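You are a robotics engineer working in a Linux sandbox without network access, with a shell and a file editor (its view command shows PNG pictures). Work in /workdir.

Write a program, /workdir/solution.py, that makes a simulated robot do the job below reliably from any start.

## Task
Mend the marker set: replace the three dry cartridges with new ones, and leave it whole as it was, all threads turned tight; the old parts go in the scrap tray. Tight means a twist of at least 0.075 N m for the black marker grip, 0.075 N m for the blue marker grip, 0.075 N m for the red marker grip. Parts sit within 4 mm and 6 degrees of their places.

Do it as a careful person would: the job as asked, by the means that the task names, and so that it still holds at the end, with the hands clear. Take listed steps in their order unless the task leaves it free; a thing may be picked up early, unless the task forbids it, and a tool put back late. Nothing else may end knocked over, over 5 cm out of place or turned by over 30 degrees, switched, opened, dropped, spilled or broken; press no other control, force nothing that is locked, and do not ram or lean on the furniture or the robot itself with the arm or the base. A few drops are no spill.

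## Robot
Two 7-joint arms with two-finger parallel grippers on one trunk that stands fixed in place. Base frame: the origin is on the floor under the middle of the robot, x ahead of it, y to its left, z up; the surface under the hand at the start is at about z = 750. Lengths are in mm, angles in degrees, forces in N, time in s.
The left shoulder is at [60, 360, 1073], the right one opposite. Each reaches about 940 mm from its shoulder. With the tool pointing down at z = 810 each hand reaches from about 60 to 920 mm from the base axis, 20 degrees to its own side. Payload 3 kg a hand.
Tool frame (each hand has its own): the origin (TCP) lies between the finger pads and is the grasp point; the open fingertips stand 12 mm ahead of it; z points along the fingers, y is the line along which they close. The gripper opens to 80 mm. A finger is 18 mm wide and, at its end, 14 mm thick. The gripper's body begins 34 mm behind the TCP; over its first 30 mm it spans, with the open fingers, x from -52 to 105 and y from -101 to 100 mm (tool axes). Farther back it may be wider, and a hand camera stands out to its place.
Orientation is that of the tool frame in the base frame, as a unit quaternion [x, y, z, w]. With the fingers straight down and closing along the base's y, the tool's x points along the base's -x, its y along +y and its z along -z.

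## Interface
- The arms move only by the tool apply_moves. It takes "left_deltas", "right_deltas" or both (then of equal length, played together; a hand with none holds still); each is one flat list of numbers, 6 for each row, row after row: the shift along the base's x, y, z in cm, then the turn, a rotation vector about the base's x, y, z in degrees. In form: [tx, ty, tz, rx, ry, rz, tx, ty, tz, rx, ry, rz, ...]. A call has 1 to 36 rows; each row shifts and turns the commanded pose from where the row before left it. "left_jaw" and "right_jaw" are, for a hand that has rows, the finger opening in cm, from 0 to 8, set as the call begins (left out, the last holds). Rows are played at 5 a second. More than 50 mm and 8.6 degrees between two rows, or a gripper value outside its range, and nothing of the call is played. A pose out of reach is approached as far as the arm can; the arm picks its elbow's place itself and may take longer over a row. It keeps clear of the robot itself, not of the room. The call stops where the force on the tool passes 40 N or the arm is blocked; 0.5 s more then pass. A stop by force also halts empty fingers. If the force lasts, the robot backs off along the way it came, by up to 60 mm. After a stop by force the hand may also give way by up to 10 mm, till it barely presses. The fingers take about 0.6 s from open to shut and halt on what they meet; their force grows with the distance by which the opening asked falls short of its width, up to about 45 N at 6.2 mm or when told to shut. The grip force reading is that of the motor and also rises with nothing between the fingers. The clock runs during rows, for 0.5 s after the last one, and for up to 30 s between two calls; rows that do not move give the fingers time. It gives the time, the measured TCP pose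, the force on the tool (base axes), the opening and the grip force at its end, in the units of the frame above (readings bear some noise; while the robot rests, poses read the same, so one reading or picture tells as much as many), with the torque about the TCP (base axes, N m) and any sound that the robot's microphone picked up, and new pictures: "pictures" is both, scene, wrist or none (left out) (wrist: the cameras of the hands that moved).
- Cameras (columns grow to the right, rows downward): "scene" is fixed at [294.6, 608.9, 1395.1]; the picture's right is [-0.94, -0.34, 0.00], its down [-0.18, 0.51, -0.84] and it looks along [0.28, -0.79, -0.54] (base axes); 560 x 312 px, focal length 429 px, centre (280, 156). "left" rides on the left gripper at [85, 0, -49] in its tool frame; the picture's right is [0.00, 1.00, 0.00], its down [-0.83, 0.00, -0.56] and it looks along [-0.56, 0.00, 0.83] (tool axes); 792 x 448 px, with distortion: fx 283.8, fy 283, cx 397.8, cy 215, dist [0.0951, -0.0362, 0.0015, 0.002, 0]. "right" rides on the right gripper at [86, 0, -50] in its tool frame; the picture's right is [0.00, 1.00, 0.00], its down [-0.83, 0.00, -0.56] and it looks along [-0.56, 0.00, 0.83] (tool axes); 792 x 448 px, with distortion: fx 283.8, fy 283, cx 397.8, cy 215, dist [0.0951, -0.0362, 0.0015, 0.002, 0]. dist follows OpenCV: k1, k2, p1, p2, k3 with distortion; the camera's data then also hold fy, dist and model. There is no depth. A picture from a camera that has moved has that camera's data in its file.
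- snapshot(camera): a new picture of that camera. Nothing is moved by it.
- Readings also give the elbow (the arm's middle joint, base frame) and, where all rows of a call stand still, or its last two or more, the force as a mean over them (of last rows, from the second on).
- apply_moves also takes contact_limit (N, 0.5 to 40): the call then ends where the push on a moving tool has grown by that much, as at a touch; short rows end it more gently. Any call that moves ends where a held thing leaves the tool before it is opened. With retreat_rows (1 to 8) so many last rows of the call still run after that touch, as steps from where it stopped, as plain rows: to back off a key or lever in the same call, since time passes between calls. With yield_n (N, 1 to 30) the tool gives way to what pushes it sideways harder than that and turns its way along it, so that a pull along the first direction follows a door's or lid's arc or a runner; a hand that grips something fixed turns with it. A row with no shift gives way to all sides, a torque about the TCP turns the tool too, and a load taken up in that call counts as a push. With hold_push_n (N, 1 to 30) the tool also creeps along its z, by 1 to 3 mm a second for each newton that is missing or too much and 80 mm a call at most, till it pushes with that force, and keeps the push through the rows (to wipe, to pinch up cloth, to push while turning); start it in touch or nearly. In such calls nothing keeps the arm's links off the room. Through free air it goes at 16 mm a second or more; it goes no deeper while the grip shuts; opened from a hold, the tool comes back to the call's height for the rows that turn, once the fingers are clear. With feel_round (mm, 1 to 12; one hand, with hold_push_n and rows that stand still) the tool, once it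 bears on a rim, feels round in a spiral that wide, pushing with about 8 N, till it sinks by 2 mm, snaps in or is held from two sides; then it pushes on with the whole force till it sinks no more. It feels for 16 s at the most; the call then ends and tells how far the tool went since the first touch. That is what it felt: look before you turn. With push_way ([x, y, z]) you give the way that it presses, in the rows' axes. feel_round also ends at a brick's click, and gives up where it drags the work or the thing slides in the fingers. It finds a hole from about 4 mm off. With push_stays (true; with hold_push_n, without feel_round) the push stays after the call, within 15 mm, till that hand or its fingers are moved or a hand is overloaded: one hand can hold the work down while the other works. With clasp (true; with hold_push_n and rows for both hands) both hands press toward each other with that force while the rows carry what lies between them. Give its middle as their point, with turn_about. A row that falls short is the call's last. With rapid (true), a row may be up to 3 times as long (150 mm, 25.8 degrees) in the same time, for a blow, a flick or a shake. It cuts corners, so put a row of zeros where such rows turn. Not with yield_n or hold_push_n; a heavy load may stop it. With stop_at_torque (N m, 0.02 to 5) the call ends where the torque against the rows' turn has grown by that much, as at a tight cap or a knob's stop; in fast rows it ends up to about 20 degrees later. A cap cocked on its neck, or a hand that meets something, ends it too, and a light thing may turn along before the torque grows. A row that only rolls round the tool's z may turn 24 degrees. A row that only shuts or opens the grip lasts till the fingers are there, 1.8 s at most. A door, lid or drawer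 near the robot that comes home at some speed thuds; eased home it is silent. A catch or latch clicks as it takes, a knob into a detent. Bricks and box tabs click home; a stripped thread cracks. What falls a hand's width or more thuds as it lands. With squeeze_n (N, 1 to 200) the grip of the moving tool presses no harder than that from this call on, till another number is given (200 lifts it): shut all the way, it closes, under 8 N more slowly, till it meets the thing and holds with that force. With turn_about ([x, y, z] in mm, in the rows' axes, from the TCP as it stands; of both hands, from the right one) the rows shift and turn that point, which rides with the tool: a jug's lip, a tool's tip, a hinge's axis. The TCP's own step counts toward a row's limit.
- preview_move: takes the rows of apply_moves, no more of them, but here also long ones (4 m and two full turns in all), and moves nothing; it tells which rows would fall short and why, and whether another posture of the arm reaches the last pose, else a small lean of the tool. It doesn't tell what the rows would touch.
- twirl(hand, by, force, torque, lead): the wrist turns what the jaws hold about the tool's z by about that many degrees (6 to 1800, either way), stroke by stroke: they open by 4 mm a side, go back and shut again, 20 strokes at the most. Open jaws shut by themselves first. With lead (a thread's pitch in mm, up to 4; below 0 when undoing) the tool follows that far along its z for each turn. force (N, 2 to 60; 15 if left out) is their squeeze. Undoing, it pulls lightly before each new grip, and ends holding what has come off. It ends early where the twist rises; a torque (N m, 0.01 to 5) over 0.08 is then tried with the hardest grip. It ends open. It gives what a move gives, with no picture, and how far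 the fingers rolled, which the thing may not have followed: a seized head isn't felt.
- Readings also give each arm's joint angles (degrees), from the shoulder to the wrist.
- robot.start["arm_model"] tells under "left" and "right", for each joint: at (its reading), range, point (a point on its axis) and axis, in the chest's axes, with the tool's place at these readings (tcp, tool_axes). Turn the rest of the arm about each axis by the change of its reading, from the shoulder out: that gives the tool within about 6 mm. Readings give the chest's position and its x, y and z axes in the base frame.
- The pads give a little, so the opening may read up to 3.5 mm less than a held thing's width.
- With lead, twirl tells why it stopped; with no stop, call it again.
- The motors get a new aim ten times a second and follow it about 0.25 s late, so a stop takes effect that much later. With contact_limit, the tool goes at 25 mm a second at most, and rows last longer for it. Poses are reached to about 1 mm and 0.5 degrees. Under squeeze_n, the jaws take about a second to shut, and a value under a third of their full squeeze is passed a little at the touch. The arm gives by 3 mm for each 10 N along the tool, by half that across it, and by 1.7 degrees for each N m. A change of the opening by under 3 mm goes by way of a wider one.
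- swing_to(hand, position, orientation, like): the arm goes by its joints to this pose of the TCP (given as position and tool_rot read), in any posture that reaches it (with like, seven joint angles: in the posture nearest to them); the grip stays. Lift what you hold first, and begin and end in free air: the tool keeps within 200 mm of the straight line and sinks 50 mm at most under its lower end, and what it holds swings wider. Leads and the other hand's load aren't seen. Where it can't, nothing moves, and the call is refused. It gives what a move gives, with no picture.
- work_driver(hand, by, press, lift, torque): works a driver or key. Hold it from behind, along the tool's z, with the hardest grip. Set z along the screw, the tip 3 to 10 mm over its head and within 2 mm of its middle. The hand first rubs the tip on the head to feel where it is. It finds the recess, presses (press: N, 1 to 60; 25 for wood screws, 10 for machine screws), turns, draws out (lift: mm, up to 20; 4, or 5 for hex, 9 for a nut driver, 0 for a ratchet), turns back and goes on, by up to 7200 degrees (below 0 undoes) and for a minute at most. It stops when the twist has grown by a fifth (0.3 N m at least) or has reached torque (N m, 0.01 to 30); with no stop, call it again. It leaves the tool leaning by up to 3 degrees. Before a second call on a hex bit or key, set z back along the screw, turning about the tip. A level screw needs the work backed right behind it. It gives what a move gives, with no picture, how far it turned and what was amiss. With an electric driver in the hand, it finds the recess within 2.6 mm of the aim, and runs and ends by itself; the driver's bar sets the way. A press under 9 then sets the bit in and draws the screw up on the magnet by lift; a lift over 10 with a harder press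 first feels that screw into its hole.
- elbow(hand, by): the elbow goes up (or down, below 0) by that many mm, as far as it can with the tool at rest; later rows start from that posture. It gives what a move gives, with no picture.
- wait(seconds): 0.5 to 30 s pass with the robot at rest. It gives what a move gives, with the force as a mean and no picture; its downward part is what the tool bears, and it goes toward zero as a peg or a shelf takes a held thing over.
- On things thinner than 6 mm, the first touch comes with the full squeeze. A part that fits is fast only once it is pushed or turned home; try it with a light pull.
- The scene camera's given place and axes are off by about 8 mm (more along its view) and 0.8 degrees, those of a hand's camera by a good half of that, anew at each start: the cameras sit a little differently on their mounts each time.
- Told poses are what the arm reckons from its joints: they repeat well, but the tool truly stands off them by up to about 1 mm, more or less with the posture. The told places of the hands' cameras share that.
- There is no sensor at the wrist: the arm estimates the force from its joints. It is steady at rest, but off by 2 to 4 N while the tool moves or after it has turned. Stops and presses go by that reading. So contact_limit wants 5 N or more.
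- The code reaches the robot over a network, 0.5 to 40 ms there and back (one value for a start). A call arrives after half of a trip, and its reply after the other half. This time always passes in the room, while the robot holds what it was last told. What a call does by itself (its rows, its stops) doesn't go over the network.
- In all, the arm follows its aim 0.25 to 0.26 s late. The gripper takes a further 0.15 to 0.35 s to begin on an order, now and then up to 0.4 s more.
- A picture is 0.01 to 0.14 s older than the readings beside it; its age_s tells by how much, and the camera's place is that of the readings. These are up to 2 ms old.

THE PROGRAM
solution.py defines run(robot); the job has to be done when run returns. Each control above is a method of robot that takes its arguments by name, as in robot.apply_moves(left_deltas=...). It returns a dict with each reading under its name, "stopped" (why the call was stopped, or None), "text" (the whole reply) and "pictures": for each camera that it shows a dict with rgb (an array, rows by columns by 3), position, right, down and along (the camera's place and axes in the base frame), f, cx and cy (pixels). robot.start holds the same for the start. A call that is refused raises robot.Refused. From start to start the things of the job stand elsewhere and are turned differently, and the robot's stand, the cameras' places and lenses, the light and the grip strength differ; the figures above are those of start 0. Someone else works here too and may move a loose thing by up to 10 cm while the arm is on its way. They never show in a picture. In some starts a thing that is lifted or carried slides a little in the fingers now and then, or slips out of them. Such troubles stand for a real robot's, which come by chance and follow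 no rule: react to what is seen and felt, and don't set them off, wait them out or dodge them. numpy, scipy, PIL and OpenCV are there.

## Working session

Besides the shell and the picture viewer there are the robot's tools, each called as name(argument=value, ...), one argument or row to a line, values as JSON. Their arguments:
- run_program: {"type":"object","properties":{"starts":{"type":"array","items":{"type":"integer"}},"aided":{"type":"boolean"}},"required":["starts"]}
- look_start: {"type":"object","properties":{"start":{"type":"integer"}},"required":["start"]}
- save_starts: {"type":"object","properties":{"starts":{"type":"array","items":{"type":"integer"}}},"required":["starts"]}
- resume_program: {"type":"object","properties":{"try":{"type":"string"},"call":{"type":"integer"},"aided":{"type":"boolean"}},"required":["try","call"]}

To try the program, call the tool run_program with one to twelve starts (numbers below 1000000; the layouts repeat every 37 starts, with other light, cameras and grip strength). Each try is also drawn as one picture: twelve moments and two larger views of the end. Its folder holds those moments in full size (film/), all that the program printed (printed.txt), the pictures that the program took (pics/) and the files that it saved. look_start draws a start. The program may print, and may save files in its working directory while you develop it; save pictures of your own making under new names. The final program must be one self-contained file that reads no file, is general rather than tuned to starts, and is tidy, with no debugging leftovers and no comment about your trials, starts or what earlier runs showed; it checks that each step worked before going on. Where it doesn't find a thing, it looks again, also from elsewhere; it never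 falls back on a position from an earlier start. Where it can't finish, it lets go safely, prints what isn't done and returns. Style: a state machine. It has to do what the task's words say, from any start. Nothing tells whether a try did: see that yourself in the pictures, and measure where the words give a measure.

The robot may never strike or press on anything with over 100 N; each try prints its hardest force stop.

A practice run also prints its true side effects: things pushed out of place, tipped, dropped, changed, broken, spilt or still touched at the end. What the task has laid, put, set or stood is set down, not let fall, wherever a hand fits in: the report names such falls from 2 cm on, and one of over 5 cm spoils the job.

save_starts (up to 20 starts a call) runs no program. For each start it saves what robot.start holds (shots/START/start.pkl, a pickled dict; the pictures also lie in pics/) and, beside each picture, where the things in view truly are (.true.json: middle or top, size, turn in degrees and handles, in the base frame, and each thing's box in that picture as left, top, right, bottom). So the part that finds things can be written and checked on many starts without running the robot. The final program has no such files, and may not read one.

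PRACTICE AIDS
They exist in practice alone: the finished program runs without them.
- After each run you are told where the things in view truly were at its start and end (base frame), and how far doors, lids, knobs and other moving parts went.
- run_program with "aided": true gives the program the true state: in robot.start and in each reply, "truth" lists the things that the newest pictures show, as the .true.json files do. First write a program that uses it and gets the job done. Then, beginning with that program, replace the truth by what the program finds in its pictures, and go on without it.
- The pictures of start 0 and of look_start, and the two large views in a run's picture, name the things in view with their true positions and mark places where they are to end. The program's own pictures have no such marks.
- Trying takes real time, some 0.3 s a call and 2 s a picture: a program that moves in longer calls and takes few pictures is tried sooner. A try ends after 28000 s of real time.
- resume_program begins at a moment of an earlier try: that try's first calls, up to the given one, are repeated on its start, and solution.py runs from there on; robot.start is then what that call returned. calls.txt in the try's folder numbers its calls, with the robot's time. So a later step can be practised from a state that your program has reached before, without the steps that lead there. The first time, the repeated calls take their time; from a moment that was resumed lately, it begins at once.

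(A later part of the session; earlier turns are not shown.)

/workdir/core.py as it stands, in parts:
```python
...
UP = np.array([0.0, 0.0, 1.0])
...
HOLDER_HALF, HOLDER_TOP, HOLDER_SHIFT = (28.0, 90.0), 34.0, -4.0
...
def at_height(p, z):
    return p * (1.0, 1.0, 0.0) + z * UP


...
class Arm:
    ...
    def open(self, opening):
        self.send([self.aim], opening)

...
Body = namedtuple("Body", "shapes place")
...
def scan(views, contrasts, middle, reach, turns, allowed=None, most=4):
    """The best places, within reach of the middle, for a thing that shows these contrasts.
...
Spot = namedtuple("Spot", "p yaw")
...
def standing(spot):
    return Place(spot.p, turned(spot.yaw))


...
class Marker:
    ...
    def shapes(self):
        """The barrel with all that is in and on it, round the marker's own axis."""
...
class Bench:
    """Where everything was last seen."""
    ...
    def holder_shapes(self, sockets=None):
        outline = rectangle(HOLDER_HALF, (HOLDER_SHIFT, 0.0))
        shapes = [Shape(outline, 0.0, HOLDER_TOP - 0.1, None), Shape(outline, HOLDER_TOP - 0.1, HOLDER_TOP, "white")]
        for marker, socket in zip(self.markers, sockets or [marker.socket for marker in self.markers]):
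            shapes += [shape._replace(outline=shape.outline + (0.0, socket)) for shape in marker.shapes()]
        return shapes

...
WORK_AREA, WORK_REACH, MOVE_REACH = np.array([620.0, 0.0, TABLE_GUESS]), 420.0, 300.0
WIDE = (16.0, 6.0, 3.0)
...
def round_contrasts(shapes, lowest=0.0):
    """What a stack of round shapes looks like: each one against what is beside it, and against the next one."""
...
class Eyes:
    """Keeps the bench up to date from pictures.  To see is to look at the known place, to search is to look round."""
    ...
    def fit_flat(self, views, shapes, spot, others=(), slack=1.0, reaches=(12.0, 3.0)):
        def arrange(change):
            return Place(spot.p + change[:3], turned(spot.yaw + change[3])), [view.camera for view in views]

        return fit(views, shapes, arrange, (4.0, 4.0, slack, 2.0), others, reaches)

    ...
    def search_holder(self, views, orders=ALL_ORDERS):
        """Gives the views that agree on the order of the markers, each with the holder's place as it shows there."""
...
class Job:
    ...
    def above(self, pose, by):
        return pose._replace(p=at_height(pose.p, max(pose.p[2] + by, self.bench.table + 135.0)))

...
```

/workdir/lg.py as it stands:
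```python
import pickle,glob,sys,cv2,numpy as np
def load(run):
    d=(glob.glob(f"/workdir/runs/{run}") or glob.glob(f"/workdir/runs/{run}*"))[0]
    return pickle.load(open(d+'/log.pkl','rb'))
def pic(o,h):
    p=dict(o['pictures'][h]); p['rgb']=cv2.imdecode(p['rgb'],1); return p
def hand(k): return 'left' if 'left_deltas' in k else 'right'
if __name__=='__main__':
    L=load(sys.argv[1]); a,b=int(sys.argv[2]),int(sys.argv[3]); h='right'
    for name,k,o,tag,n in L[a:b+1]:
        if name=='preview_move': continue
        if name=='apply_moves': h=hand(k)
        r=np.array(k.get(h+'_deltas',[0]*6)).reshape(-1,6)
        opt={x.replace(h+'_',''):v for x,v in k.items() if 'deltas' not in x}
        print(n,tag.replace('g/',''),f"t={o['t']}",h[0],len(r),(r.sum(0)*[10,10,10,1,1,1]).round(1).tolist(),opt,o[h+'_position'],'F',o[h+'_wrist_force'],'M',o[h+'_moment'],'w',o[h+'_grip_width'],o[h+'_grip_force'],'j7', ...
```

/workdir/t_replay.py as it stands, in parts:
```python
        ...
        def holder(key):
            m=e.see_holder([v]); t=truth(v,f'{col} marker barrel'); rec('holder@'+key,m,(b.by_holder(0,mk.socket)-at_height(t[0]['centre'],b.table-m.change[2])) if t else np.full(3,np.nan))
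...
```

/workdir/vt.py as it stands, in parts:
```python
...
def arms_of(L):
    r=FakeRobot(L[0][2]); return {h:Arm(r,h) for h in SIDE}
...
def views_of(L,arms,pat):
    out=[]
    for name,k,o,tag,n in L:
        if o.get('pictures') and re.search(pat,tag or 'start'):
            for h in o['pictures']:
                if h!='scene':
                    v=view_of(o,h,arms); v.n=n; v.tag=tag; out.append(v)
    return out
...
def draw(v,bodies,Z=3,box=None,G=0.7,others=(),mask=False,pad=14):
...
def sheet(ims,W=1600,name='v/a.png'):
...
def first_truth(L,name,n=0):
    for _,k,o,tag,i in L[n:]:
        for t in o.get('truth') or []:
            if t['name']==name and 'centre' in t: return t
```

View /workdir/v/a.png

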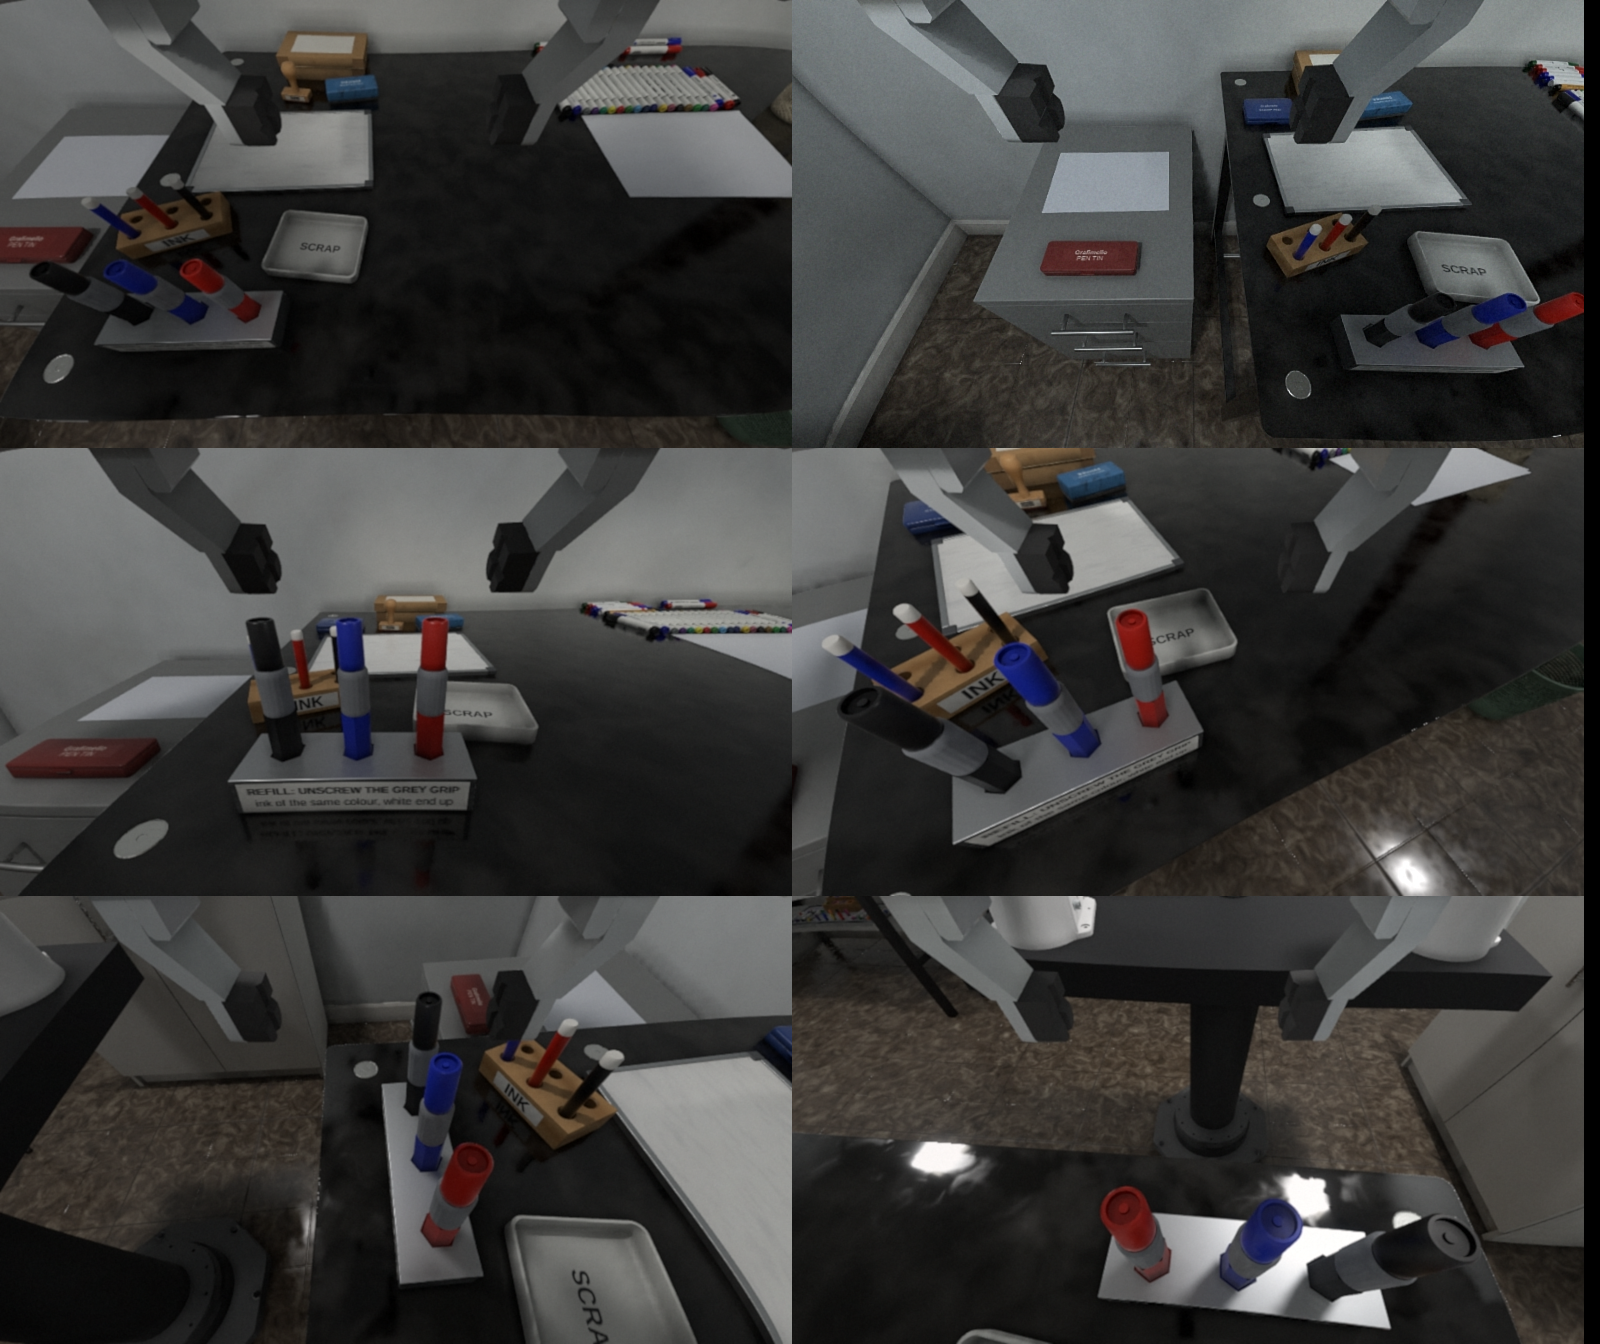

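```bash
cd /workdir && cat t_cal2.py vt.py t_survey.py; cat src/dev_log.py; ls runs | tail -50
```

```text
from vt import *
import builtins
def cal(run,verbose=True,sets=None):
    L=load(run); arms=arms_of(L); F=views_of(L,arms,'^start$'); V=views_of(L,arms,'survey'); b=Bench(); e=Eyes(b)
    e.search_holder(F); out=[]; last={}
    g=globals(); fit0=g['fit']
    def spy(views,*a,**k):
        m=fit0(views,*a,**k)
        if len(m.change)==10: last['m']=m
        return m
    g['fit']=spy
    groups=sets or [[v for v in V if v.arm.name==h][:4] for h in SIDE]
    for vs in groups:
        if isinstance(vs[0],int): vs=[v for v in V if v.n in vs]
        last.clear(); ok=e.calibrate(vs[0].arm,vs); m=last.get('m')
        out.append((ok,m,vs))
        if verbose: print(run[-8:],vs[0].arm.name[0],ok,len(vs),m and f'{m.support:.2f} {m.count:.0f} {m.place.p.round(1)} {vs[0].arm.camera_error}',flush=True)
    g['fit']=fit0
    return b,e,out
if __name__=='__main__':
    for run in sys.argv[1:]: cal(run)
"""vision test helpers"""
import sys,os,re,glob,time
from lg import *
for f in ('10_head','20_plan','30_arm','40_vision','50_bench','55_eyes','60_choice'):
    if os.path.exists(f'/workdir/src/{f}.py'): exec(compile(open(f'/workdir/src/{f}.py').read(),f,'exec'))
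np.set_printoptions(precision=2,suppress=True,linewidth=220)
class FakeRobot:
    def __init__(s,start): s.start=start
def arms_of(L):
    r=FakeRobot(L[0][2]); return {h:Arm(r,h) for h in SIDE}
def view_of(o,h,arms):
    arms[h].read(o); v=View(pic(o,h),arms[h]); v.raw=pic(o,h)['rgb']; v.truth=o.get('truth'); return v
def views_of(L,arms,pat):
    out=[]
    for name,k,o,tag,n in L:
        if o.get('pictures') and re.search(pat,tag or 'start'):
            for h in o['pictures']:
                if h!='scene':
                    v=view_of(o,h,arms); v.n=n; v.tag=tag; out.append(v)
    return out
def truth(v,name): return [t for t in v.truth if t['name']==name and 'centre' in t]
def draw(v,bodies,Z=3,box=None,G=0.7,others=(),mask=False,pad=14):
    E=[Edges(v,v.camera,b,[*others,*[c for c in bodies if c is not b]],3.0) for b in bodies]
    at=np.vstack([e.at for e in E]) if E else np.zeros((0,2))
    if box is None:
        lo=np.maximum(at.min(0)-pad,0).astype(int); hi=np.minimum(at.max(0)+pad,(792,448)).astype(int)
    else: lo,hi=np.array(box[:2]),np.array(box[2:])
    im=v.raw[lo[1]:hi[1],lo[0]:hi[0],::-1]
    im=(255*(im/255.)**G).astype(np.uint8)
    if mask: im[np.isnan(v.rgb[lo[1]:hi[1],lo[0]:hi[0],0]),1]+=40
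    im=cv2.resize(im,None,fx=Z,fy=Z,interpolation=cv2.INTER_CUBIC)
    for e in E:
        ok=(e.weight*(np.abs(e.offsets)<1.3)).max(1,initial=0)>0.5
        for p,k in zip(e.at,ok):
            q=((p-lo+0.5)*Z-0.5); cv2.circle(im,(int(round(q[0])),int(round(q[1]))),1,(0,255,0) if k else (0,255,255),-1 if Z>2 else 0)
    return cv2.rotate(im,cv2.ROTATE_180)
def sheet(ims,W=1600,name='v/a.png'):
    rows=[];cur=[];w=0
    for im in ims:
        im=im[:,:W]
        if w+im.shape[1]>W: rows.append(cur);cur=[];w=0
        cur.append(im);w+=im.shape[1]
    rows.append(cur); out=[]
    for r in rows:
        H=max(i.shape[0] for i in r); row=np.zeros((H,W,3),np.uint8); x=0
        for i in r: row[:i.shape[0],x:x+i.shape[1]]=i; x+=i.shape[1]
        out.append(row)
    cv2.imwrite(name,np.vstack(out))
def first_truth(L,name,n=0):
    for _,k,o,tag,i in L[n:]:
        for t in o.get('truth') or []:
            if t['name']==name and 'centre' in t: return t
from vt import *
runs=sys.argv[1:] or sorted(os.path.basename(d) for d in glob.glob('runs/014_*'))
def survey(L,verbose=True):
    arms=arms_of(L); F=views_of(L,arms,'^start$'); V=views_of(L,arms,'survey'); b=Bench(); e=Eyes(b); t0=time.time()
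    assert e.search_holder(F); out=''
    for h in SIDE:
        if not e.calibrate(arms[h],[v for v in V if v.arm.name==h]): out+='CALFAIL'
    for v in F+V: v.remount()
    t1=time.time(); miss=e.search_all(F+V); t2=time.time(); e.map_table(F+V)
    if F[0].truth:
        out+=f"{(b.holder.p-at_height(first_truth(L,'blue marker barrel')['centre'],750.)).round(1)} tray {(b.tray.p-first_truth(L,'scrap tray')['centre'])[:2].round(1)} block {(b.ink_block.p-first_truth(L,'cartridge holder')['centre'])[:2].round(1)}"
        ink=sorted(truth(F[0],'ink cartridge'),key=lambda t:t['centre'][1])
        for c,t in zip((2,0,1),ink): out+=f" {(b.markers[c].new.foot-t['centre'])[:2].round(1)}"
    out+=f" {miss} bare {b.bare_round(np.array([b.by_holder(-62,y) for y in (-120,-80,0,80,110)])).round()}"
    if verbose: print(out,f'{t1-t0:.0f}+{t2-t1:.0f}+{time.time()-t2:.0f}s')
    return arms,b,e
if __name__=='__main__':
    for run in runs:
        print(run[4:],end=' '); arms,b,e=survey(load(run))
        pickle.dump(dict(err={h:arms[h].camera_error for h in SIDE},table=b.table,holder=tuple(b.holder),tray=tuple(b.tray or ()),block=tuple(b.ink_block),new=[m.new.foot for m in b.markers],map=tuple(b.table_map)),open(f'cal/{run}.pkl','wb'))


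import pickle as _pickle, time as _time, traceback as _tb, sys as _sys
np.set_printoptions(precision=1, suppress=True, linewidth=200)


class _Rec:
    def __init__(self, robot):
        self._r, self.start, self.Refused, self.log, self.n = robot, robot.start, robot.Refused, [], 0
        self.t, self.seen = 0, {}
        self.log.append(("start", {}, self._pack(robot.start), "", 0))

    def _pack(self, o):
        o = dict(o)
        if o.get("pictures"):
            o["pictures"] = {k: dict(p, rgb=cv2.imencode(".png", p["rgb"])[1]) for k, p in o["pictures"].items()}
        return o

    def _apply(self, **k):
        return self._r.apply_moves(**k)

    def __getattr__(self, name):
        def call(**k):
            t0 = _time.time()
            o = (self._apply if name == "apply_moves" else getattr(self._r, name))(**k)
            o["real"] = _time.time() - t0
            self.n += 1
            f, tags = _sys._getframe(1), []
            while f is not None:
                if isinstance(f.f_locals.get("self"), Job):
                    tags.append(f.f_code.co_name)
                    job = f.f_locals["self"]
                f = f.f_back
            tag = "/".join(t for t in tags[::-1] if t not in ("run", "g"))
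            if tags and job.stick is not None:
                tag = job.stick.marker.colour + "." + job.stick.kind + ":" + tag
            self.log.append((name, k, self._pack(o), tag, self.n))
            self.t = o.get("t", self.t)
            if o.get("pictures"):
                for th in o.get("truth") or []:
                    if th["name"] in ("scrap tray", "refill holder", "cartridge holder"):
                        was, key = self.seen.setdefault(th["name"], th), "centre" if "centre" in th else "top"
                        if key in was and np.linalg.norm(np.subtract(was[key], th[key])) > 3.5:
                            print(f"  #{self.n} {tag} MOVED {th['name']} {was[key]} {was['yaw']} -> {th[key]} {th['yaw']}")
                            self.seen[th["name"]] = th
            extra = [l for l in o["text"].split("\n") if not l.startswith(("left", "right", "chest", "t:", "stopped", "every row", "stops so far"))]
            if name == "preview_move":
                if "every row" not in o["text"]:
                    print("P", end="")
            elif name != "elbow" and (o.get("stopped") or extra) and not any(w in str(o.get("stopped")) for w in ("changed by as much", "rose to the torque")):
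                h = k.get("hand") or ("left" if "left_deltas" in k else "right")
                st = str(o.get("stopped") or "").replace("the force on the tool changed by as much as was asked; the commanded pose now lies on the row's line, as far along as the tool got", "TOUCH")
                print(f"  #{self.n} t={o.get('t')} {tag} {st[:90]} {extra or ''} p={o.get(h + '_position')} w={o.get(h + '_grip_width')}")
            return o
        return call


_JOB = []
_init = Job.__init__


def _new_init(self, robot):
    _JOB[:] = [self]
    _init(self, robot)


Job.__init__ = _new_init
_search_all = Eyes.search_all


def _sa(self, views):
    import copy
    arms = _JOB[0].arms
    _SEARCH.append((_REC[0].n, copy.deepcopy(self.bench), [v.n for v in views], {a.name: a.camera_error for a in arms}))
    lost = [s for s in self.bench.sticks if s.place == "lost"]
    out = _search_all(self, views)
    if _JOB[0].surveyed:
        for s in lost:
            print(f"[found {s.name} {s.place} mid {np.round(s.middle) if s.foot is not None else None} axis {np.round(s.axis, 2).tolist()}]", end=" ")
    return out


_SEARCH = []
Eyes.search_all = _sa
_vinit = View.__init__


def _vi(self, picture, arm):
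    _vinit(self, picture, arm)
    self.n = (_REC[0].n, arm.name)


View.__init__ = _vi
_run = run
_REC = []
for _s in State:
    if hasattr(Job, _s.name.lower()) and _s.name != "CHOOSE":
        def _wrap(f, name):
            def g(self):
                print(f"{name[:4]}.{self.stick.marker.colour[:3] + self.stick.kind[0] if self.stick else ''}#{_REC[0].n}", end=" ")
                return f(self)
            g.__name__ = f.__name__
            return g
        setattr(Job, _s.name.lower(), _wrap(getattr(Job, _s.name.lower()), _s.name))


_LOW = {}


def _watch(name):
    f = getattr(Eyes, name)
    def g(self, *a, **k):
        m = f(self, *a, **k)
        what = next((x.name for x in a if isinstance(x, Stick)), None) or {id(TRAY_SHAPES): "tray", id(BLOCK_SHAPES): "block"}.get(id(a[1]), "holder")
        _FITS.append((_REC[0].n, name, what, len(a[0]) if isinstance(a[0], list) else 1, round(m.support, 2), round(m.count), np.round(m.change, 1), m.place.p, m.place.axes[:, 2]))
        return m
    setattr(Eyes, name, g)


_FITS = []
for _n in ("fit_flat", "fit_stick"):
    _watch(_n)
_see_held = Eyes.see_held


def _sh(self, view, stick, hold):
    new = _see_held(self, view, stick, hold)
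    d = (new.foot - hold.foot) @ tool_axes(0.0, angle_of(hold)).T
    _FITS.append((_REC[0].n, "held", stick.name, 1, 0, 0, np.round(d, 1), new.foot, new.axis))
    if np.linalg.norm(d) > 3.2 or new is hold:
        print(f"[held {stick.name} #{_REC[0].n} {np.round(d, 1)} turn {angle_of(new) - angle_of(hold):.1f}]", end=" ")
    return new


Eyes.see_held = _sh


def run(robot):
    rec = _Rec(robot)
    _REC[:] = [rec]
    t0 = _time.time()
    try:
        _run(rec)
    except Exception:
        print(_tb.format_exc()[-900:])
        try:
            rec.apply_moves(right_deltas=[0] * 12, left_deltas=[0] * 12, pictures="both")
        except Exception as e:
            print(e)
    print(f"calls {rec.n} robot time {rec.t} real {_time.time() - t0:.0f} cpu {_time.process_time():.0f}")
    _pickle.dump(rec.log, open("log.pkl", "wb"))
    _pickle.dump(_FITS, open("fits.pkl", "wb"))
    def plain(b):
        tup = lambda v: None if v is None else tuple(v)
        return dict(table=b.table, holder=tup(b.holder), tray=tup(b.tray), ink_block=tup(b.ink_block), table_map=tup(b.table_map),
                    markers=[(m.socket, m.loose) for m in b.markers], sticks=[(s.place, s.foot, s.axis) for s in b.sticks])
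    _pickle.dump([(n, plain(b), v, c) for n, b, v, c in _SEARCH], open("search.pkl", "wb"))
017_start39
017_start40
017_start41
017_start42
018_start43
018_start44
018_start45
018_start46
018_start47
018_start48
019_start63
019_start74
019_start78
019_start79
019_start80
019_start81
019_start82
019_start83
019_start84
019_start85
019_start86
019_start87
020_start49
020_start50
020_start51
020_start52
020_start53
020_start54
020_start55
020_start56
020_start57
020_start58
020_start59
020_start60
021_start88
021_start89
021_start90
021_start91
021_start92
021_start93
022_start100
022_start111
022_start112
022_start92
022_start94
022_start95
022_start96
022_start97
022_start98
022_start99
```

```bash
cd /workdir && cat src/60_choice.py src/dev_move.py
```

```text
# ------------------------------------------------------------------------------------------- choosing poses and routes

YAWS = np.arange(-100.0, 241.0, 10.0)
GRIP_OPENING, INK_OPENING, LET_GO_OPENING = 33.0, 27.0, 20.0
HALF_STROKE, SHOW_HEIGHT, RETRY_COST = 130.0, 128.0, 3.0
# The angles between fingers and stick at which it may be taken, each with a cost.
UPRIGHT_ANGLES = {"grip": {0: 0.0},
                  "dry": {-70: 0.0, -62: 0.0, -54: 0.5, -46: 1.0, 25: 1.0, 32: 0.5, 40: 0.0, 48: 0.0},
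                  "new": {angle: (angle / 25) ** 2 for angle in range(0, 46, 5)}}
LYING_ANGLES = {"grip": {-68: 1.0, 48: 1.0, 55: 0.0, 62: 0.0, -90: 20.0, 90: 20.0},
                "dry": {-70: 1.0, 55: 2.0, 70: 1.0, -90: 0.0, 90: 0.0},
                "new": {-68: 8.0, 46: 0.0, 52: 1.0, 60: 4.0, -90: 20.0, 90: 20.0}}
Choice = namedtuple("Choice", "cost arm pose hold", defaults=[None])


def held_at(angle, along, beyond=0.0):
    """The hold of a stick that is upright when the hand's tilt equals the angle.

    The TCP is level with the point at along from its foot; its axis passes beyond the TCP, toward the fingertips.
    """
    c, s, _ = heading(angle)
    axis = -np.array([s, 0.0, c])
    return Hold(beyond * np.sign(s) * np.array([-c, 0.0, s]) - along * axis, axis)


def angle_of(hold):
    return np.degrees(np.arctan2(-hold.axis[0], -hold.axis[2]))


def is_crosswise(hold):
    return abs(angle_of(hold)) > 80.0


def along_of(hold):
    return -hold.foot @ hold.axis


def swung(hold, by):
    """The hold with the stick turned about the tool's z."""
    return Hold(*(turned(by) @ v for v in hold))


def is_end_on(stick, hold):
    """Whether this is a grip with its cap just under the palm, which then passes as closely over the other caps."""
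    return stick.kind == "grip" and abs(angle_of(hold)) < 30.0


def lying_holds(stick):
    """The ways to take the stick when it lies, each with a cost.

    The fingertips stay above what it rests on.  From straight above it may be taken anywhere, and askew: the closing
    fingers then swing it into line.
    """
    holds = []
    for angle, cost in LYING_ANGLES[stick.kind].items():
        beyond = np.abs(heading(angle)[:2]) @ (FINGER_HALF, FINGERTIP) + 1.0 - stick.radius
        alongs = (LYING_GRIP_HOLD, 14.0) if stick.kind == "grip" else (INK_HOLD - 3.0, 60.0, 35.0, 12.0)
        ways = product(alongs, (0, -20, 20, -40, 40)) if abs(angle) == 90 else [(alongs[0], 0)]
        holds += [(swung(held_at(angle, along, beyond), skew), cost + (alongs[0] - along) / 12 + (skew / 8) ** 2) for along, skew in ways]
    return holds


def holds_for(stick):
    if stick.upright:
        return [(held_at(angle, stick.hold), cost) for angle, cost in UPRIGHT_ANGLES[stick.kind].items()]
    return lying_holds(stick)


def pose_for(hold, foot, yaw, lean=0.0):
    """The pose that brings the held stick's foot there, its top leaning away from the camera's side by lean."""
    tilt = angle_of(hold) - lean + np.zeros_like(yaw)
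    return Pose(foot - tool_axes(yaw, tilt) @ hold.foot, yaw, tilt)


def pose_on(stick, hold, yaw):
    """The pose, near this yaw, in which the hand has this hold of the stick where it is."""
    if stick.upright:
        return pose_for(hold, stick.foot, yaw)
    yaw = yaw + wrap(bearing(stick.axis) + bearing(hold.axis) - yaw, 180.0)
    return pose_for(hold, stick.foot, yaw, np.degrees(np.arctan2(heading(yaw) @ stick.axis, stick.axis[2])))


def opening_for(stick, hold):
    return (GRIP_OPENING if stick.kind == "grip" else INK_OPENING) + 24.0 * abs(hold.axis[1])


def closed(hold):
    """The hold once the fingers have swung the stick into line."""
    return swung(hold, -wrap(bearing(hold.axis), 180.0))


def stick_skin(stick, hold):
    across = np.cross(hold.axis, (0.0, 1.0, 0.0))
    ring = [stick.radius * (c * across + s * np.array([0.0, 1.0, 0.0])) for c, s, _ in heading(np.arange(0, 360, 45))]
    return np.array([hold.foot + along * hold.axis + r for along in np.linspace(0, stick.length, 9) for r in ring])


def best_of(choices):
    return min(choices, key=lambda choice: choice.cost)


class Planner:
    """Picks the hand and the pose for each step: within easy reach and clear of everything else."""

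    def __init__(self, bench, arms):
        self.bench, self.arms, self.refused, self.failed = bench, arms, [], []

    def wariness(self, arm, poses):
        """The cost of being like a pose that the arm cannot reach, or in which a step has gone wrong."""
        cost = 0.0
        for choices, penalty in ((self.refused, HOPELESS), (self.failed, RETRY_COST)):
            for pose in (choice.pose for choice in choices if choice.arm is arm):
                alike = (np.abs(poses.yaw - pose.yaw) < 12.0) & (np.abs(poses.tilt - pose.tilt) < 5.0)
                cost += penalty * alike * (np.linalg.norm(poses.p - pose.p, axis=-1) < 30.0)
        return cost

    def costs(self, arm, poses, opening, blocks, lift, extra=0.0, tips=True):
        """The cost of each of these poses for a hand that comes down on it from lift above.

        Without tips, the fingertips may come right down to what is under them.
        """
        cost = np.maximum(arm.strain(poses), arm.strain(raised(poses, lift))) + self.wariness(arm, poses) + extra
        near, skin = np.flatnonzero(cost < HOPELESS), hand_skin(opening)
        if len(near):
            gap = arm.clearance(Pose(*(v[near] for v in poses)), skin[tips | (skin[:, 2] < 1.0)], blocks, self.bench.table)
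            cost[near] += excess(12, gap, 4) + excess(4, gap, 0.25)
        return cost

    def cheapest(self, arm, poses, *terms, **named_terms):
        cost = self.costs(arm, poses, *terms, **named_terms)
        best = np.argmin(cost)
        return Choice(cost[best], arm, Pose(*(v[best] for v in poses)))

    def seating(self, arm, stick, hold):
        """The best pose that puts the held stick into or onto its marker."""
        grip = stick.kind == "grip"
        poses = pose_for(hold, self.bench.seat(stick), arm.side * YAWS)
        blocks = self.bench.blocks(skip=stick.marker.sticks if grip else [stick], trim=8.0 * is_end_on(stick, hold))
        return self.cheapest(arm, poses, GRIP_OPENING if grip else LET_GO_OPENING, blocks, 50.0 if grip else 100.0)

    def screwing(self, grip, way):
        """The start of a stroke that has the middle of the wrist's range half way: way 1 undoes, -1 tightens."""
        p, choices = grip.foot + GRIP_HOLD * UP, []
        for arm in self.arms:
            middle = Pose(p, bearing(p - arm.shoulder) + 45.0 * arm.side, 0.0)
            start = middle._replace(yaw=middle.yaw - way * HALF_STROKE)
            cost = arm.strain(raised(middle, 60.0)) + self.wariness(arm, start) + np.linalg.norm(p - arm.shoulder) / 1000
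            choices.append(Choice(cost, arm, start, held_at(0.0, GRIP_HOLD)))
        return best_of(choices)

    def showing(self, arm, pose, hold):
        """A pose like this one, above everything, from which the held stick's foot shows against the holder's top."""
        bench, axes = self.bench, tool_axes(*pose[1:])
        to_eye = axes @ (arm.eye - hold.foot - 8.0 * hold.axis)
        patch = np.array([(x, y, 0.0) for x in (-12, 0, 12) for y in (-12, 0, 12)])
        bodies, options = bench.bodies(), []
        for spot in bench.by_holder(*grid(np.arange(-20, 13, 8), np.arange(-77, 78, 7)), HOLDER_TOP):
            eye = spot + to_eye * (1 + (SHOW_HEIGHT - HOLDER_TOP) / to_eye[2])
            option = pose._replace(p=eye - axes @ arm.eye)
            flaws = hidden(bodies, eye, spot + patch).sum() + np.sum(gap_to(spot + patch - UP, bench.holder_block()) > 0)
            options.append((flaws + np.linalg.norm((option.p - pose.p)[:2]) / 100 + arm.strain(option) / 5, option))
        return min(options, key=lambda option: option[0])[1]

    def parking(self, arm, grip, hold):
        """The best place to stand the grip: on bare table, if possible just before its marker."""
        bench = self.bench
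        ahead, left = grid(np.arange(-100, 121, 4), np.arange(-240, 241, 8))
        feet = bench.by_holder(ahead, left)
        extra = np.hypot((ahead + 60) / 8, (left - 1.4 * grip.marker.socket) / 30) + excess(24, bench.bare_round(feet), 2)
        for block in bench.blocks(skip=[grip]):
            extra += excess(55 if block.radius == GRIP_RADIUS else 26, gap_to(feet, block), 3)
        spot, yaw = grid(np.argsort(extra)[:150], np.arange(-30, 31, 15) + bench.holder.yaw)
        return self.cheapest(arm, pose_for(hold, feet[spot.astype(int)], yaw), GRIP_OPENING,
                             bench.blocks(skip=[grip], trim=8.0), 120.0, extra[spot.astype(int)])

    def laying(self, arm, stick, hold):
        """The best pose that lays the held stick on bare table, as flat as can be, where it can be taken lengthwise."""
        bench, blocks, way = self.bench, self.bench.blocks(skip=[stick]), np.copysign(1.0, angle_of(hold))
        ahead, left, top = grid(np.arange(-40, 201, 30), np.arange(-270, 271, 30), np.arange(90, 271, 45))
        line = bench.by_holder(ahead, left, stick.radius) + np.linspace(-0.5, 0.5, 5)[:, None, None] * stick.length * heading(top)
        room = np.min([bench.bare_round(line)] + [gap_to(at_height(line, bench.table), block) for block in blocks], (0, 1))
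        retake = min(lying_holds(stick), key=lambda option: option[1] + HOPELESS * is_crosswise(option[0]))[0]
        extra = np.min([self.costs(other, pose_for(retake, line[0], top + 180.0 * (other.side - 1), 90.0), GRIP_OPENING, blocks,
                                   100.0, excess(40, room, 3), tips=False) for other in self.arms], 0)
        spot, slope, whole_turns = grid(np.argsort(extra)[:30], (0, 15, 30, 45), (-360, 0, 360))
        spot = spot.astype(int)
        poses = pose_for(hold, line[0, spot], top[spot] + 90.0 * (way - 1) + whole_turns, way * (90.0 - slope))
        return self.cheapest(arm, poses, opening_for(stick, hold), blocks, 120.0, extra[spot] + (slope / 10) ** 2, tips=False)

    def scrapping(self, arm, stick, hold):
        """The best pose that lays the held cartridge in the tray, its foot on the floor and its top a little above."""
        tray, way = self.bench.tray, np.sign(angle_of(hold))
        turn, slope, lane = grid(np.arange(-360, 361, 15), (14, 18, 22, 30, 45), np.arange(-27, 28, 9))
        yaw = wrap(tray.yaw, 180.0) + turn
        along, across = np.abs(heading(turn)[:, :2]).T
        room = np.array(TRAY_HALF) - TRAY_WALL - 5.0
        fits = ((INK_LENGTH / 2 * along + INK_RADIUS * across < room[0])
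                & (np.abs(lane) + INK_LENGTH / 2 * across + INK_RADIUS * along < room[1]))
        yaw, slope, lane, across = yaw[fits], slope[fits], lane[fits], across[fits]
        middle = at_height(tray.p, self.bench.table + TRAY_FLOOR + INK_RADIUS) + lane[:, None] * heading(tray.yaw + 90.0)
        half = way * heading(yaw) * INK_LENGTH / 2
        extra = ((slope - 14) / 5) ** 2 + ((27 - np.abs(lane)) / 27) ** 2 + (across / 0.5) ** 2
        for other in self.bench.sticks:
            if other.place == "tray":
                gaps = [gap_to(middle + share * half, other.block()) for share in np.linspace(-1, 1, 7)]
                extra += excess(14, np.maximum(np.min(gaps, axis=0), 0), 2.5)
        poses = pose_for(hold, middle - half + 3.5 * UP, yaw, way * (90.0 - slope))
        return self.cheapest(arm, poses, LET_GO_OPENING, self.bench.blocks(skip=[stick]), 110.0, extra)

    def fetching(self, stick):
        """The best grasp, counting what it then costs to set the stick down."""
        grasps, best = [], Choice(np.inf, None, None)
        for arm, (hold, extra) in product(self.arms, holds_for(stick)):
            poses = pose_on(stick, hold, arm.side * YAWS[::1 if stick.upright else 8])
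            blocks = self.bench.blocks(skip=[stick], trim=8.0 * is_end_on(stick, hold))
            grasps.append(self.cheapest(arm, poses, opening_for(stick, hold), blocks, 100.0, extra, stick.upright)._replace(hold=hold))
        for grasp in sorted(grasps, key=lambda choice: choice.cost):
            if grasp.cost < min(best.cost, HOPELESS):
                onward = self.scrapping if stick.kind == "dry" else self.laying if is_crosswise(grasp.hold) else self.seating
                best = best_of([best, grasp._replace(cost=grasp.cost + onward(grasp.arm, stick, closed(grasp.hold)).cost)])
        return best

    def routes(self, arm, goal, skin):
        """Ways to the goal, best first: up, across above everything, and down."""
        here, blocks, found = arm.aim, self.bench.blocks() if self.bench.holder else [], []
        inward = unit(at_height(arm.shoulder - (here.p + goal.p) / 2, 0.0))
        for pull, straighten in ((0, False), (70, False), (0, True), (70, True), (150, True)):
            for height in self.bench.table + np.arange(130.0, 400.0, 15.0):
                first, last = (end._replace(p=at_height(end.p, max(end.p[2], height))) for end in (here, goal))
                via = [first._replace(tilt=0.0), last._replace(tilt=0.0)] if straighten else [between(first, last, 0.5)]
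                via = [pose._replace(p=pose.p + pull * inward) for pose in via]
                crossing = stacked([first] + steps_along(first, via + [last], 20.0))
                if arm.clearance(crossing, skin, blocks, self.bench.table + INK_FOOT + INK_LENGTH).min() > 12.0:
                    path = [first, *via, last, goal]
                    poses = steps_along(here, path)
                    found.append((arm.strain(stacked(poses)).max() + 0.15 * len(poses), path))
                    break
        return [path for _, path in sorted(found, key=lambda route: route[0])]


# Practice only: displaces where the program believes a thing to be, as if someone had moved the thing.
_MOVE = {}
_approach = Job.approach


def _displace(job, what, rng):
    bench, stick = job.bench, job.stick
    for _ in range(200):
        d, turn = rng.choice([rng.uniform(8, 30), rng.uniform(30, 100), 100.0]) * heading(rng.uniform(0, 360)), rng.uniform(-20, 20)
        if what == "grip":
            foot = stick.foot + d
            if min(gap_to(foot, b) for b in bench.blocks(skip=[stick])) > 25:
                stick.foot = foot
                return d, 0
            continue
        name, half, place = {"holder": ("holder", (32, 90), "barrel"), "tray": ("tray", TRAY_HALF, "tray"), "block": ("ink_block", BLOCK_HALF, "block")}[what]
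        old = getattr(bench, name)
        new = Spot(old.p + d, old.yaw + turn)
        rim = to_world(standing(new), np.array([(x * half[0], y * half[1], 0) for x in np.linspace(-1, 1, 7) for y in np.linspace(-1, 1, 7)]))
        others = [s.block() for s in bench.sticks if s.place == "table"]
        others += [Block(*getattr(bench, n), h, 0.0, 900.0) for n, h in (("holder", (32, 90)), ("tray", TRAY_HALF), ("ink_block", BLOCK_HALF)) if n != name]
        if min(gap_to(rim, b).min() for b in others) > 8:
            setattr(bench, name, new)
            if what == "holder":
                bench.settle_sticks()
            else:
                job.eyes.carry_along(place, old, new)
            return d, turn
    return np.zeros(3), 0


def _new_approach(self, choose, height, purpose, aside=None):
    if not _MOVE:
        start = self.robot.start
        rng = np.random.default_rng(int(abs(np.sum(start["left_position"]) * 1000) + start["pictures"]["scene"]["rgb"].sum()) % 2 ** 31)
        kinds = [("grip", "grip", "barrel", "holder"), ("grip", "set down", "hand", "holder"), ("dry", "grip", "barrel", "holder"),
                 ("dry", "scrap", "hand", "tray"), ("new", "grip", "block", "block"), ("new", "put in", "hand", "holder"),
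                 ("grip", "grip", "table", "grip"), ("grip", "put on", "hand", "holder")]
        _MOVE.update(rng=rng, events={(rng.choice(COLOURS), *k[:3]): k[3] for k in kinds if k[3] != "holder" or rng.random() < 0.6})
    what = _MOVE["events"].pop((self.stick.marker.colour, self.stick.kind, purpose, self.stick.place), None)
    if what:
        d, turn = _displace(self, what, _MOVE["rng"])
        print(f"<SHIFT {what} {np.round(d[:2])} {turn:.0f}>", end=" ")
    return _approach(self, choose, height, purpose, aside)


_new_approach.__name__ = "approach"
Job.approach = _new_approach
```

```bash
cd /workdir && cat > t_94.py <<'EOF'
from vt import *
L=load('022_start94'); arms=arms_of(L); F=views_of(L,arms,'^start$'); V=views_of(L,arms,'survey'); b=Bench(); e=Eyes(b)
t=first_truth(L,'blue marker barrel'); print(t, first_truth(L,'refill holder'))
f=e.search_holder(F); print(b.holder,[(v.arm.name,m.support,m.place.p) for v,m in f])
close=[v for v in V if v.arm.name=='right'][:4]
print([v.n for v in close])
for v in close:
    for marker in b.markers[:2]:
        barrel,_,*above=marker.shapes()
        r=scan([v],round_contrasts([barrel]+above[:2],HOLDER_TOP),b.holder.p,MOVE_REACH,[np.eye(3)])
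        print(v.n,marker.colour,[(round(s,2),p.p[:2].round()) for s,p in r])
    for dz in (-20,-10,0,10,20):
        m=e.fit_flat([v],b.holder_shapes(),Spot(b.holder.p+dz*UP,b.holder.yaw),slack=10.,reaches=WIDE)
        print('   ',dz,round(m.support,2),round(m.count),m.place.p.round(1))
ims=[draw(v,[Body(b.holder_shapes(),standing(Spot(at_height(np.array(t['centre']),750.),b.holder.yaw)))],Z=2) for v in close]
sheet(ims)
EOF
OMP_NUM_THREADS=1 python3 t_94.py
```

```text
{'name': 'blue marker barrel', 'centre': [629.0, -5.0, 792.0], 'size': [20.0, 24.0, 74.0], 'yaw': -90.0, 'tilt': 0, 'foot_top_z': [755.0, 829.0]} {'name': 'refill holder', 'centre': [625.0, -5.0, 767.0], 'size': [180.0, 56.0, 34.0], 'yaw': -90.0, 'tilt': 0, 'foot_top_z': [750.0, 784.0]}
Spot(p=array([626.01,  -3.48, 750.  ]), yaw=np.float64(-0.3522268919534661)) [('right', 0.8133820923711064, array([638.07,  -5.25, 734.75])), ('left', 0.8306273343545046, array([626.01,  -3.48, 747.55]))]
[5, 8, 11, 15]
5 red [(0.37, array([521.,  47.])), (0.31, array([576.,   9.])), (0.31, array([719.,  57.])), (0.29, array([544.,  14.]))]
5 blue [(0.44, array([636.,   2.])), (0.44, array([624.,  -1.])), (0.41, array([611.,  -8.])), (0.37, array([539., -21.]))]
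    -20 0.25 271 [625.7  -6.9 732.9]
    -10 0.29 245 [632.3  -7.1 741.6]
    0 0.76 224 [642.5  -5.  742.5]
    10 0.65 232 [641.   -5.4 743.3]
    20 0.45 233 [637.9  -5.7 746.8]
8 red [(0.55, array([661.,  22.])), (0.44, array([744.,  64.])), (0.44, array([624., -56.])), (0.36, array([581., -53.]))]
8 blue [(0.63, array([624., -16.])), (0.58, array([626.,  -3.])), (0.46, array([741., 112.])), (0.46, array([729., 102.]))]
    -20 0.26 360 [627.5 -11.  736.1]
    -10 0.68 351 [638.7  -8.4 734.2]
    0 0.66 358 [638.6  -8.5 734.3]
    10 0.49 360 [636.9  -8.8 737.4]
    20 0.15 375 [625.2  -5.6 769.8]
11 red [(0.49, array([739.,  72.])), (0.47, array([684.,   4.])), (0.39, array([654.,  79.])), (0.38, array([611., -58.]))]
11 blue [(0.37, array([671.,  24.])), (0.36, array([694.,   4.])), (0.34, array([654.,  82.])), (0.33, array([711.,  89.]))]
    -20 0.81 134 [625.6   5.6 733.9]
    -10 0.84 133 [625.5   5.6 733.9]
    0 0.85 134 [625.5   5.6 733.9]
    10 0.47 152 [624.2   2.2 745. ]
    20 0.32 157 [625.4   2.2 766.4]
15 red [(0.5, array([629., -63.])), (0.28, array([596., -88.])), (0.27, array([ 581., -183.])), (0.26, array([611., -73.]))]
15 blue [(0.41, array([629., -16.])), (0.26, array([ 596., -171.])), (0.26, array([ 584., -183.])), (0.25, array([ 659., -116.]))]
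    -20 0.18 358 [623.1  -7.4 729.9]
    -10 0.21 378 [626.1  -6.7 744.7]
    0 0.21 379 [626.1  -6.6 744.8]
    10 0.22 378 [621.   -8.  740.3]
    20 0.43 359 [616.5  -9.8 736.3]
```

```bash
cd /workdir && cat > t_errs.py <<'EOF'
import pickle,glob,numpy as np
np.set_printoptions(precision=2,suppress=True,linewidth=200)
E={}
for f in sorted(glob.glob('runs/*/search.pkl')):
    S=pickle.load(open(f,'rb'))
    if S: 
        for h,c in S[0][3].items(): E[f.split('/')[1].split('start')[1],h]=c
A=np.array(list(E.values())); print(len(A)); print(A.mean(0),A.std(0)); print(A.min(0),A.max(0))
print(np.sort(A[:,2]))
EOF
python3 t_errs.py; cat lg.py
```

```text
100
[0.02 0.66 0.65 0.04 0.02 0.04] [2.77 2.81 6.22 0.29 0.28 0.29]
[ -5.3   -7.42 -12.04  -0.51  -0.73  -0.76] [ 8.51  6.06 15.53  0.89  0.78  0.76]
[-12.04 -11.5  -11.15  -8.88  -7.54  -7.48  -7.    -6.92  -6.86  -6.77  -6.71  -6.67  -6.57  -6.52  -6.45  -5.96  -5.94  -5.8   -5.61  -5.23  -5.18  -4.99  -4.94  -4.64  -4.64  -4.24  -4.15  -3.79
  -3.75  -3.73  -3.66  -3.66  -3.64  -3.59  -3.54  -3.43  -3.4   -3.27  -3.15  -3.15  -2.69  -2.57  -2.23  -2.08  -1.06  -0.9   -0.14  -0.08   0.16   0.18   0.29   0.93   0.98   0.99   1.07   1.27
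   1.44   2.27   2.42   2.59   2.93   3.34   3.36   3.57   3.98   4.     4.07   4.34   4.45   4.79   4.87   5.04   5.08   5.12   5.63   5.96   6.7    7.07   7.3    7.34   7.62   7.68   7.79   7.85
   8.17   8.43   8.59   8.62   8.72   8.96   8.98   9.1    9.64   9.82   9.95   9.99  10.1   10.97  12.62  15.53]
import pickle,glob,sys,cv2,numpy as np
def load(run):
    d=(glob.glob(f"/workdir/runs/{run}") or glob.glob(f"/workdir/runs/{run}*"))[0]
    return pickle.load(open(d+'/log.pkl','rb'))
def pic(o,h):
    p=dict(o['pictures'][h]); p['rgb']=cv2.imdecode(p['rgb'],1); return p
def hand(k): return 'left' if 'left_deltas' in k else 'right'
if __name__=='__main__':
    L=load(sys.argv[1]); a,b=int(sys.argv[2]),int(sys.argv[3]); h='right'
    for name,k,o,tag,n in L[a:b+1]:
        if name=='preview_move': continue
        if name=='apply_moves': h=hand(k)
        r=np.array(k.get(h+'_deltas',[0]*6)).reshape(-1,6)
        opt={x.replace(h+'_',''):v for x,v in k.items() if 'deltas' not in x}
        print(n,tag.replace('g/',''),f"t={o['t']}",h[0],len(r),(r.sum(0)*[10,10,10,1,1,1]).round(1).tolist(),opt,o[h+'_position'],'F',o[h+'_wrist_force'],'M',o[h+'_moment'],'w',o[h+'_grip_width'],o[h+'_grip_force'],'j7',o[h+'_joint angles'][6],'STOP' if o['stopped'] else '')
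```

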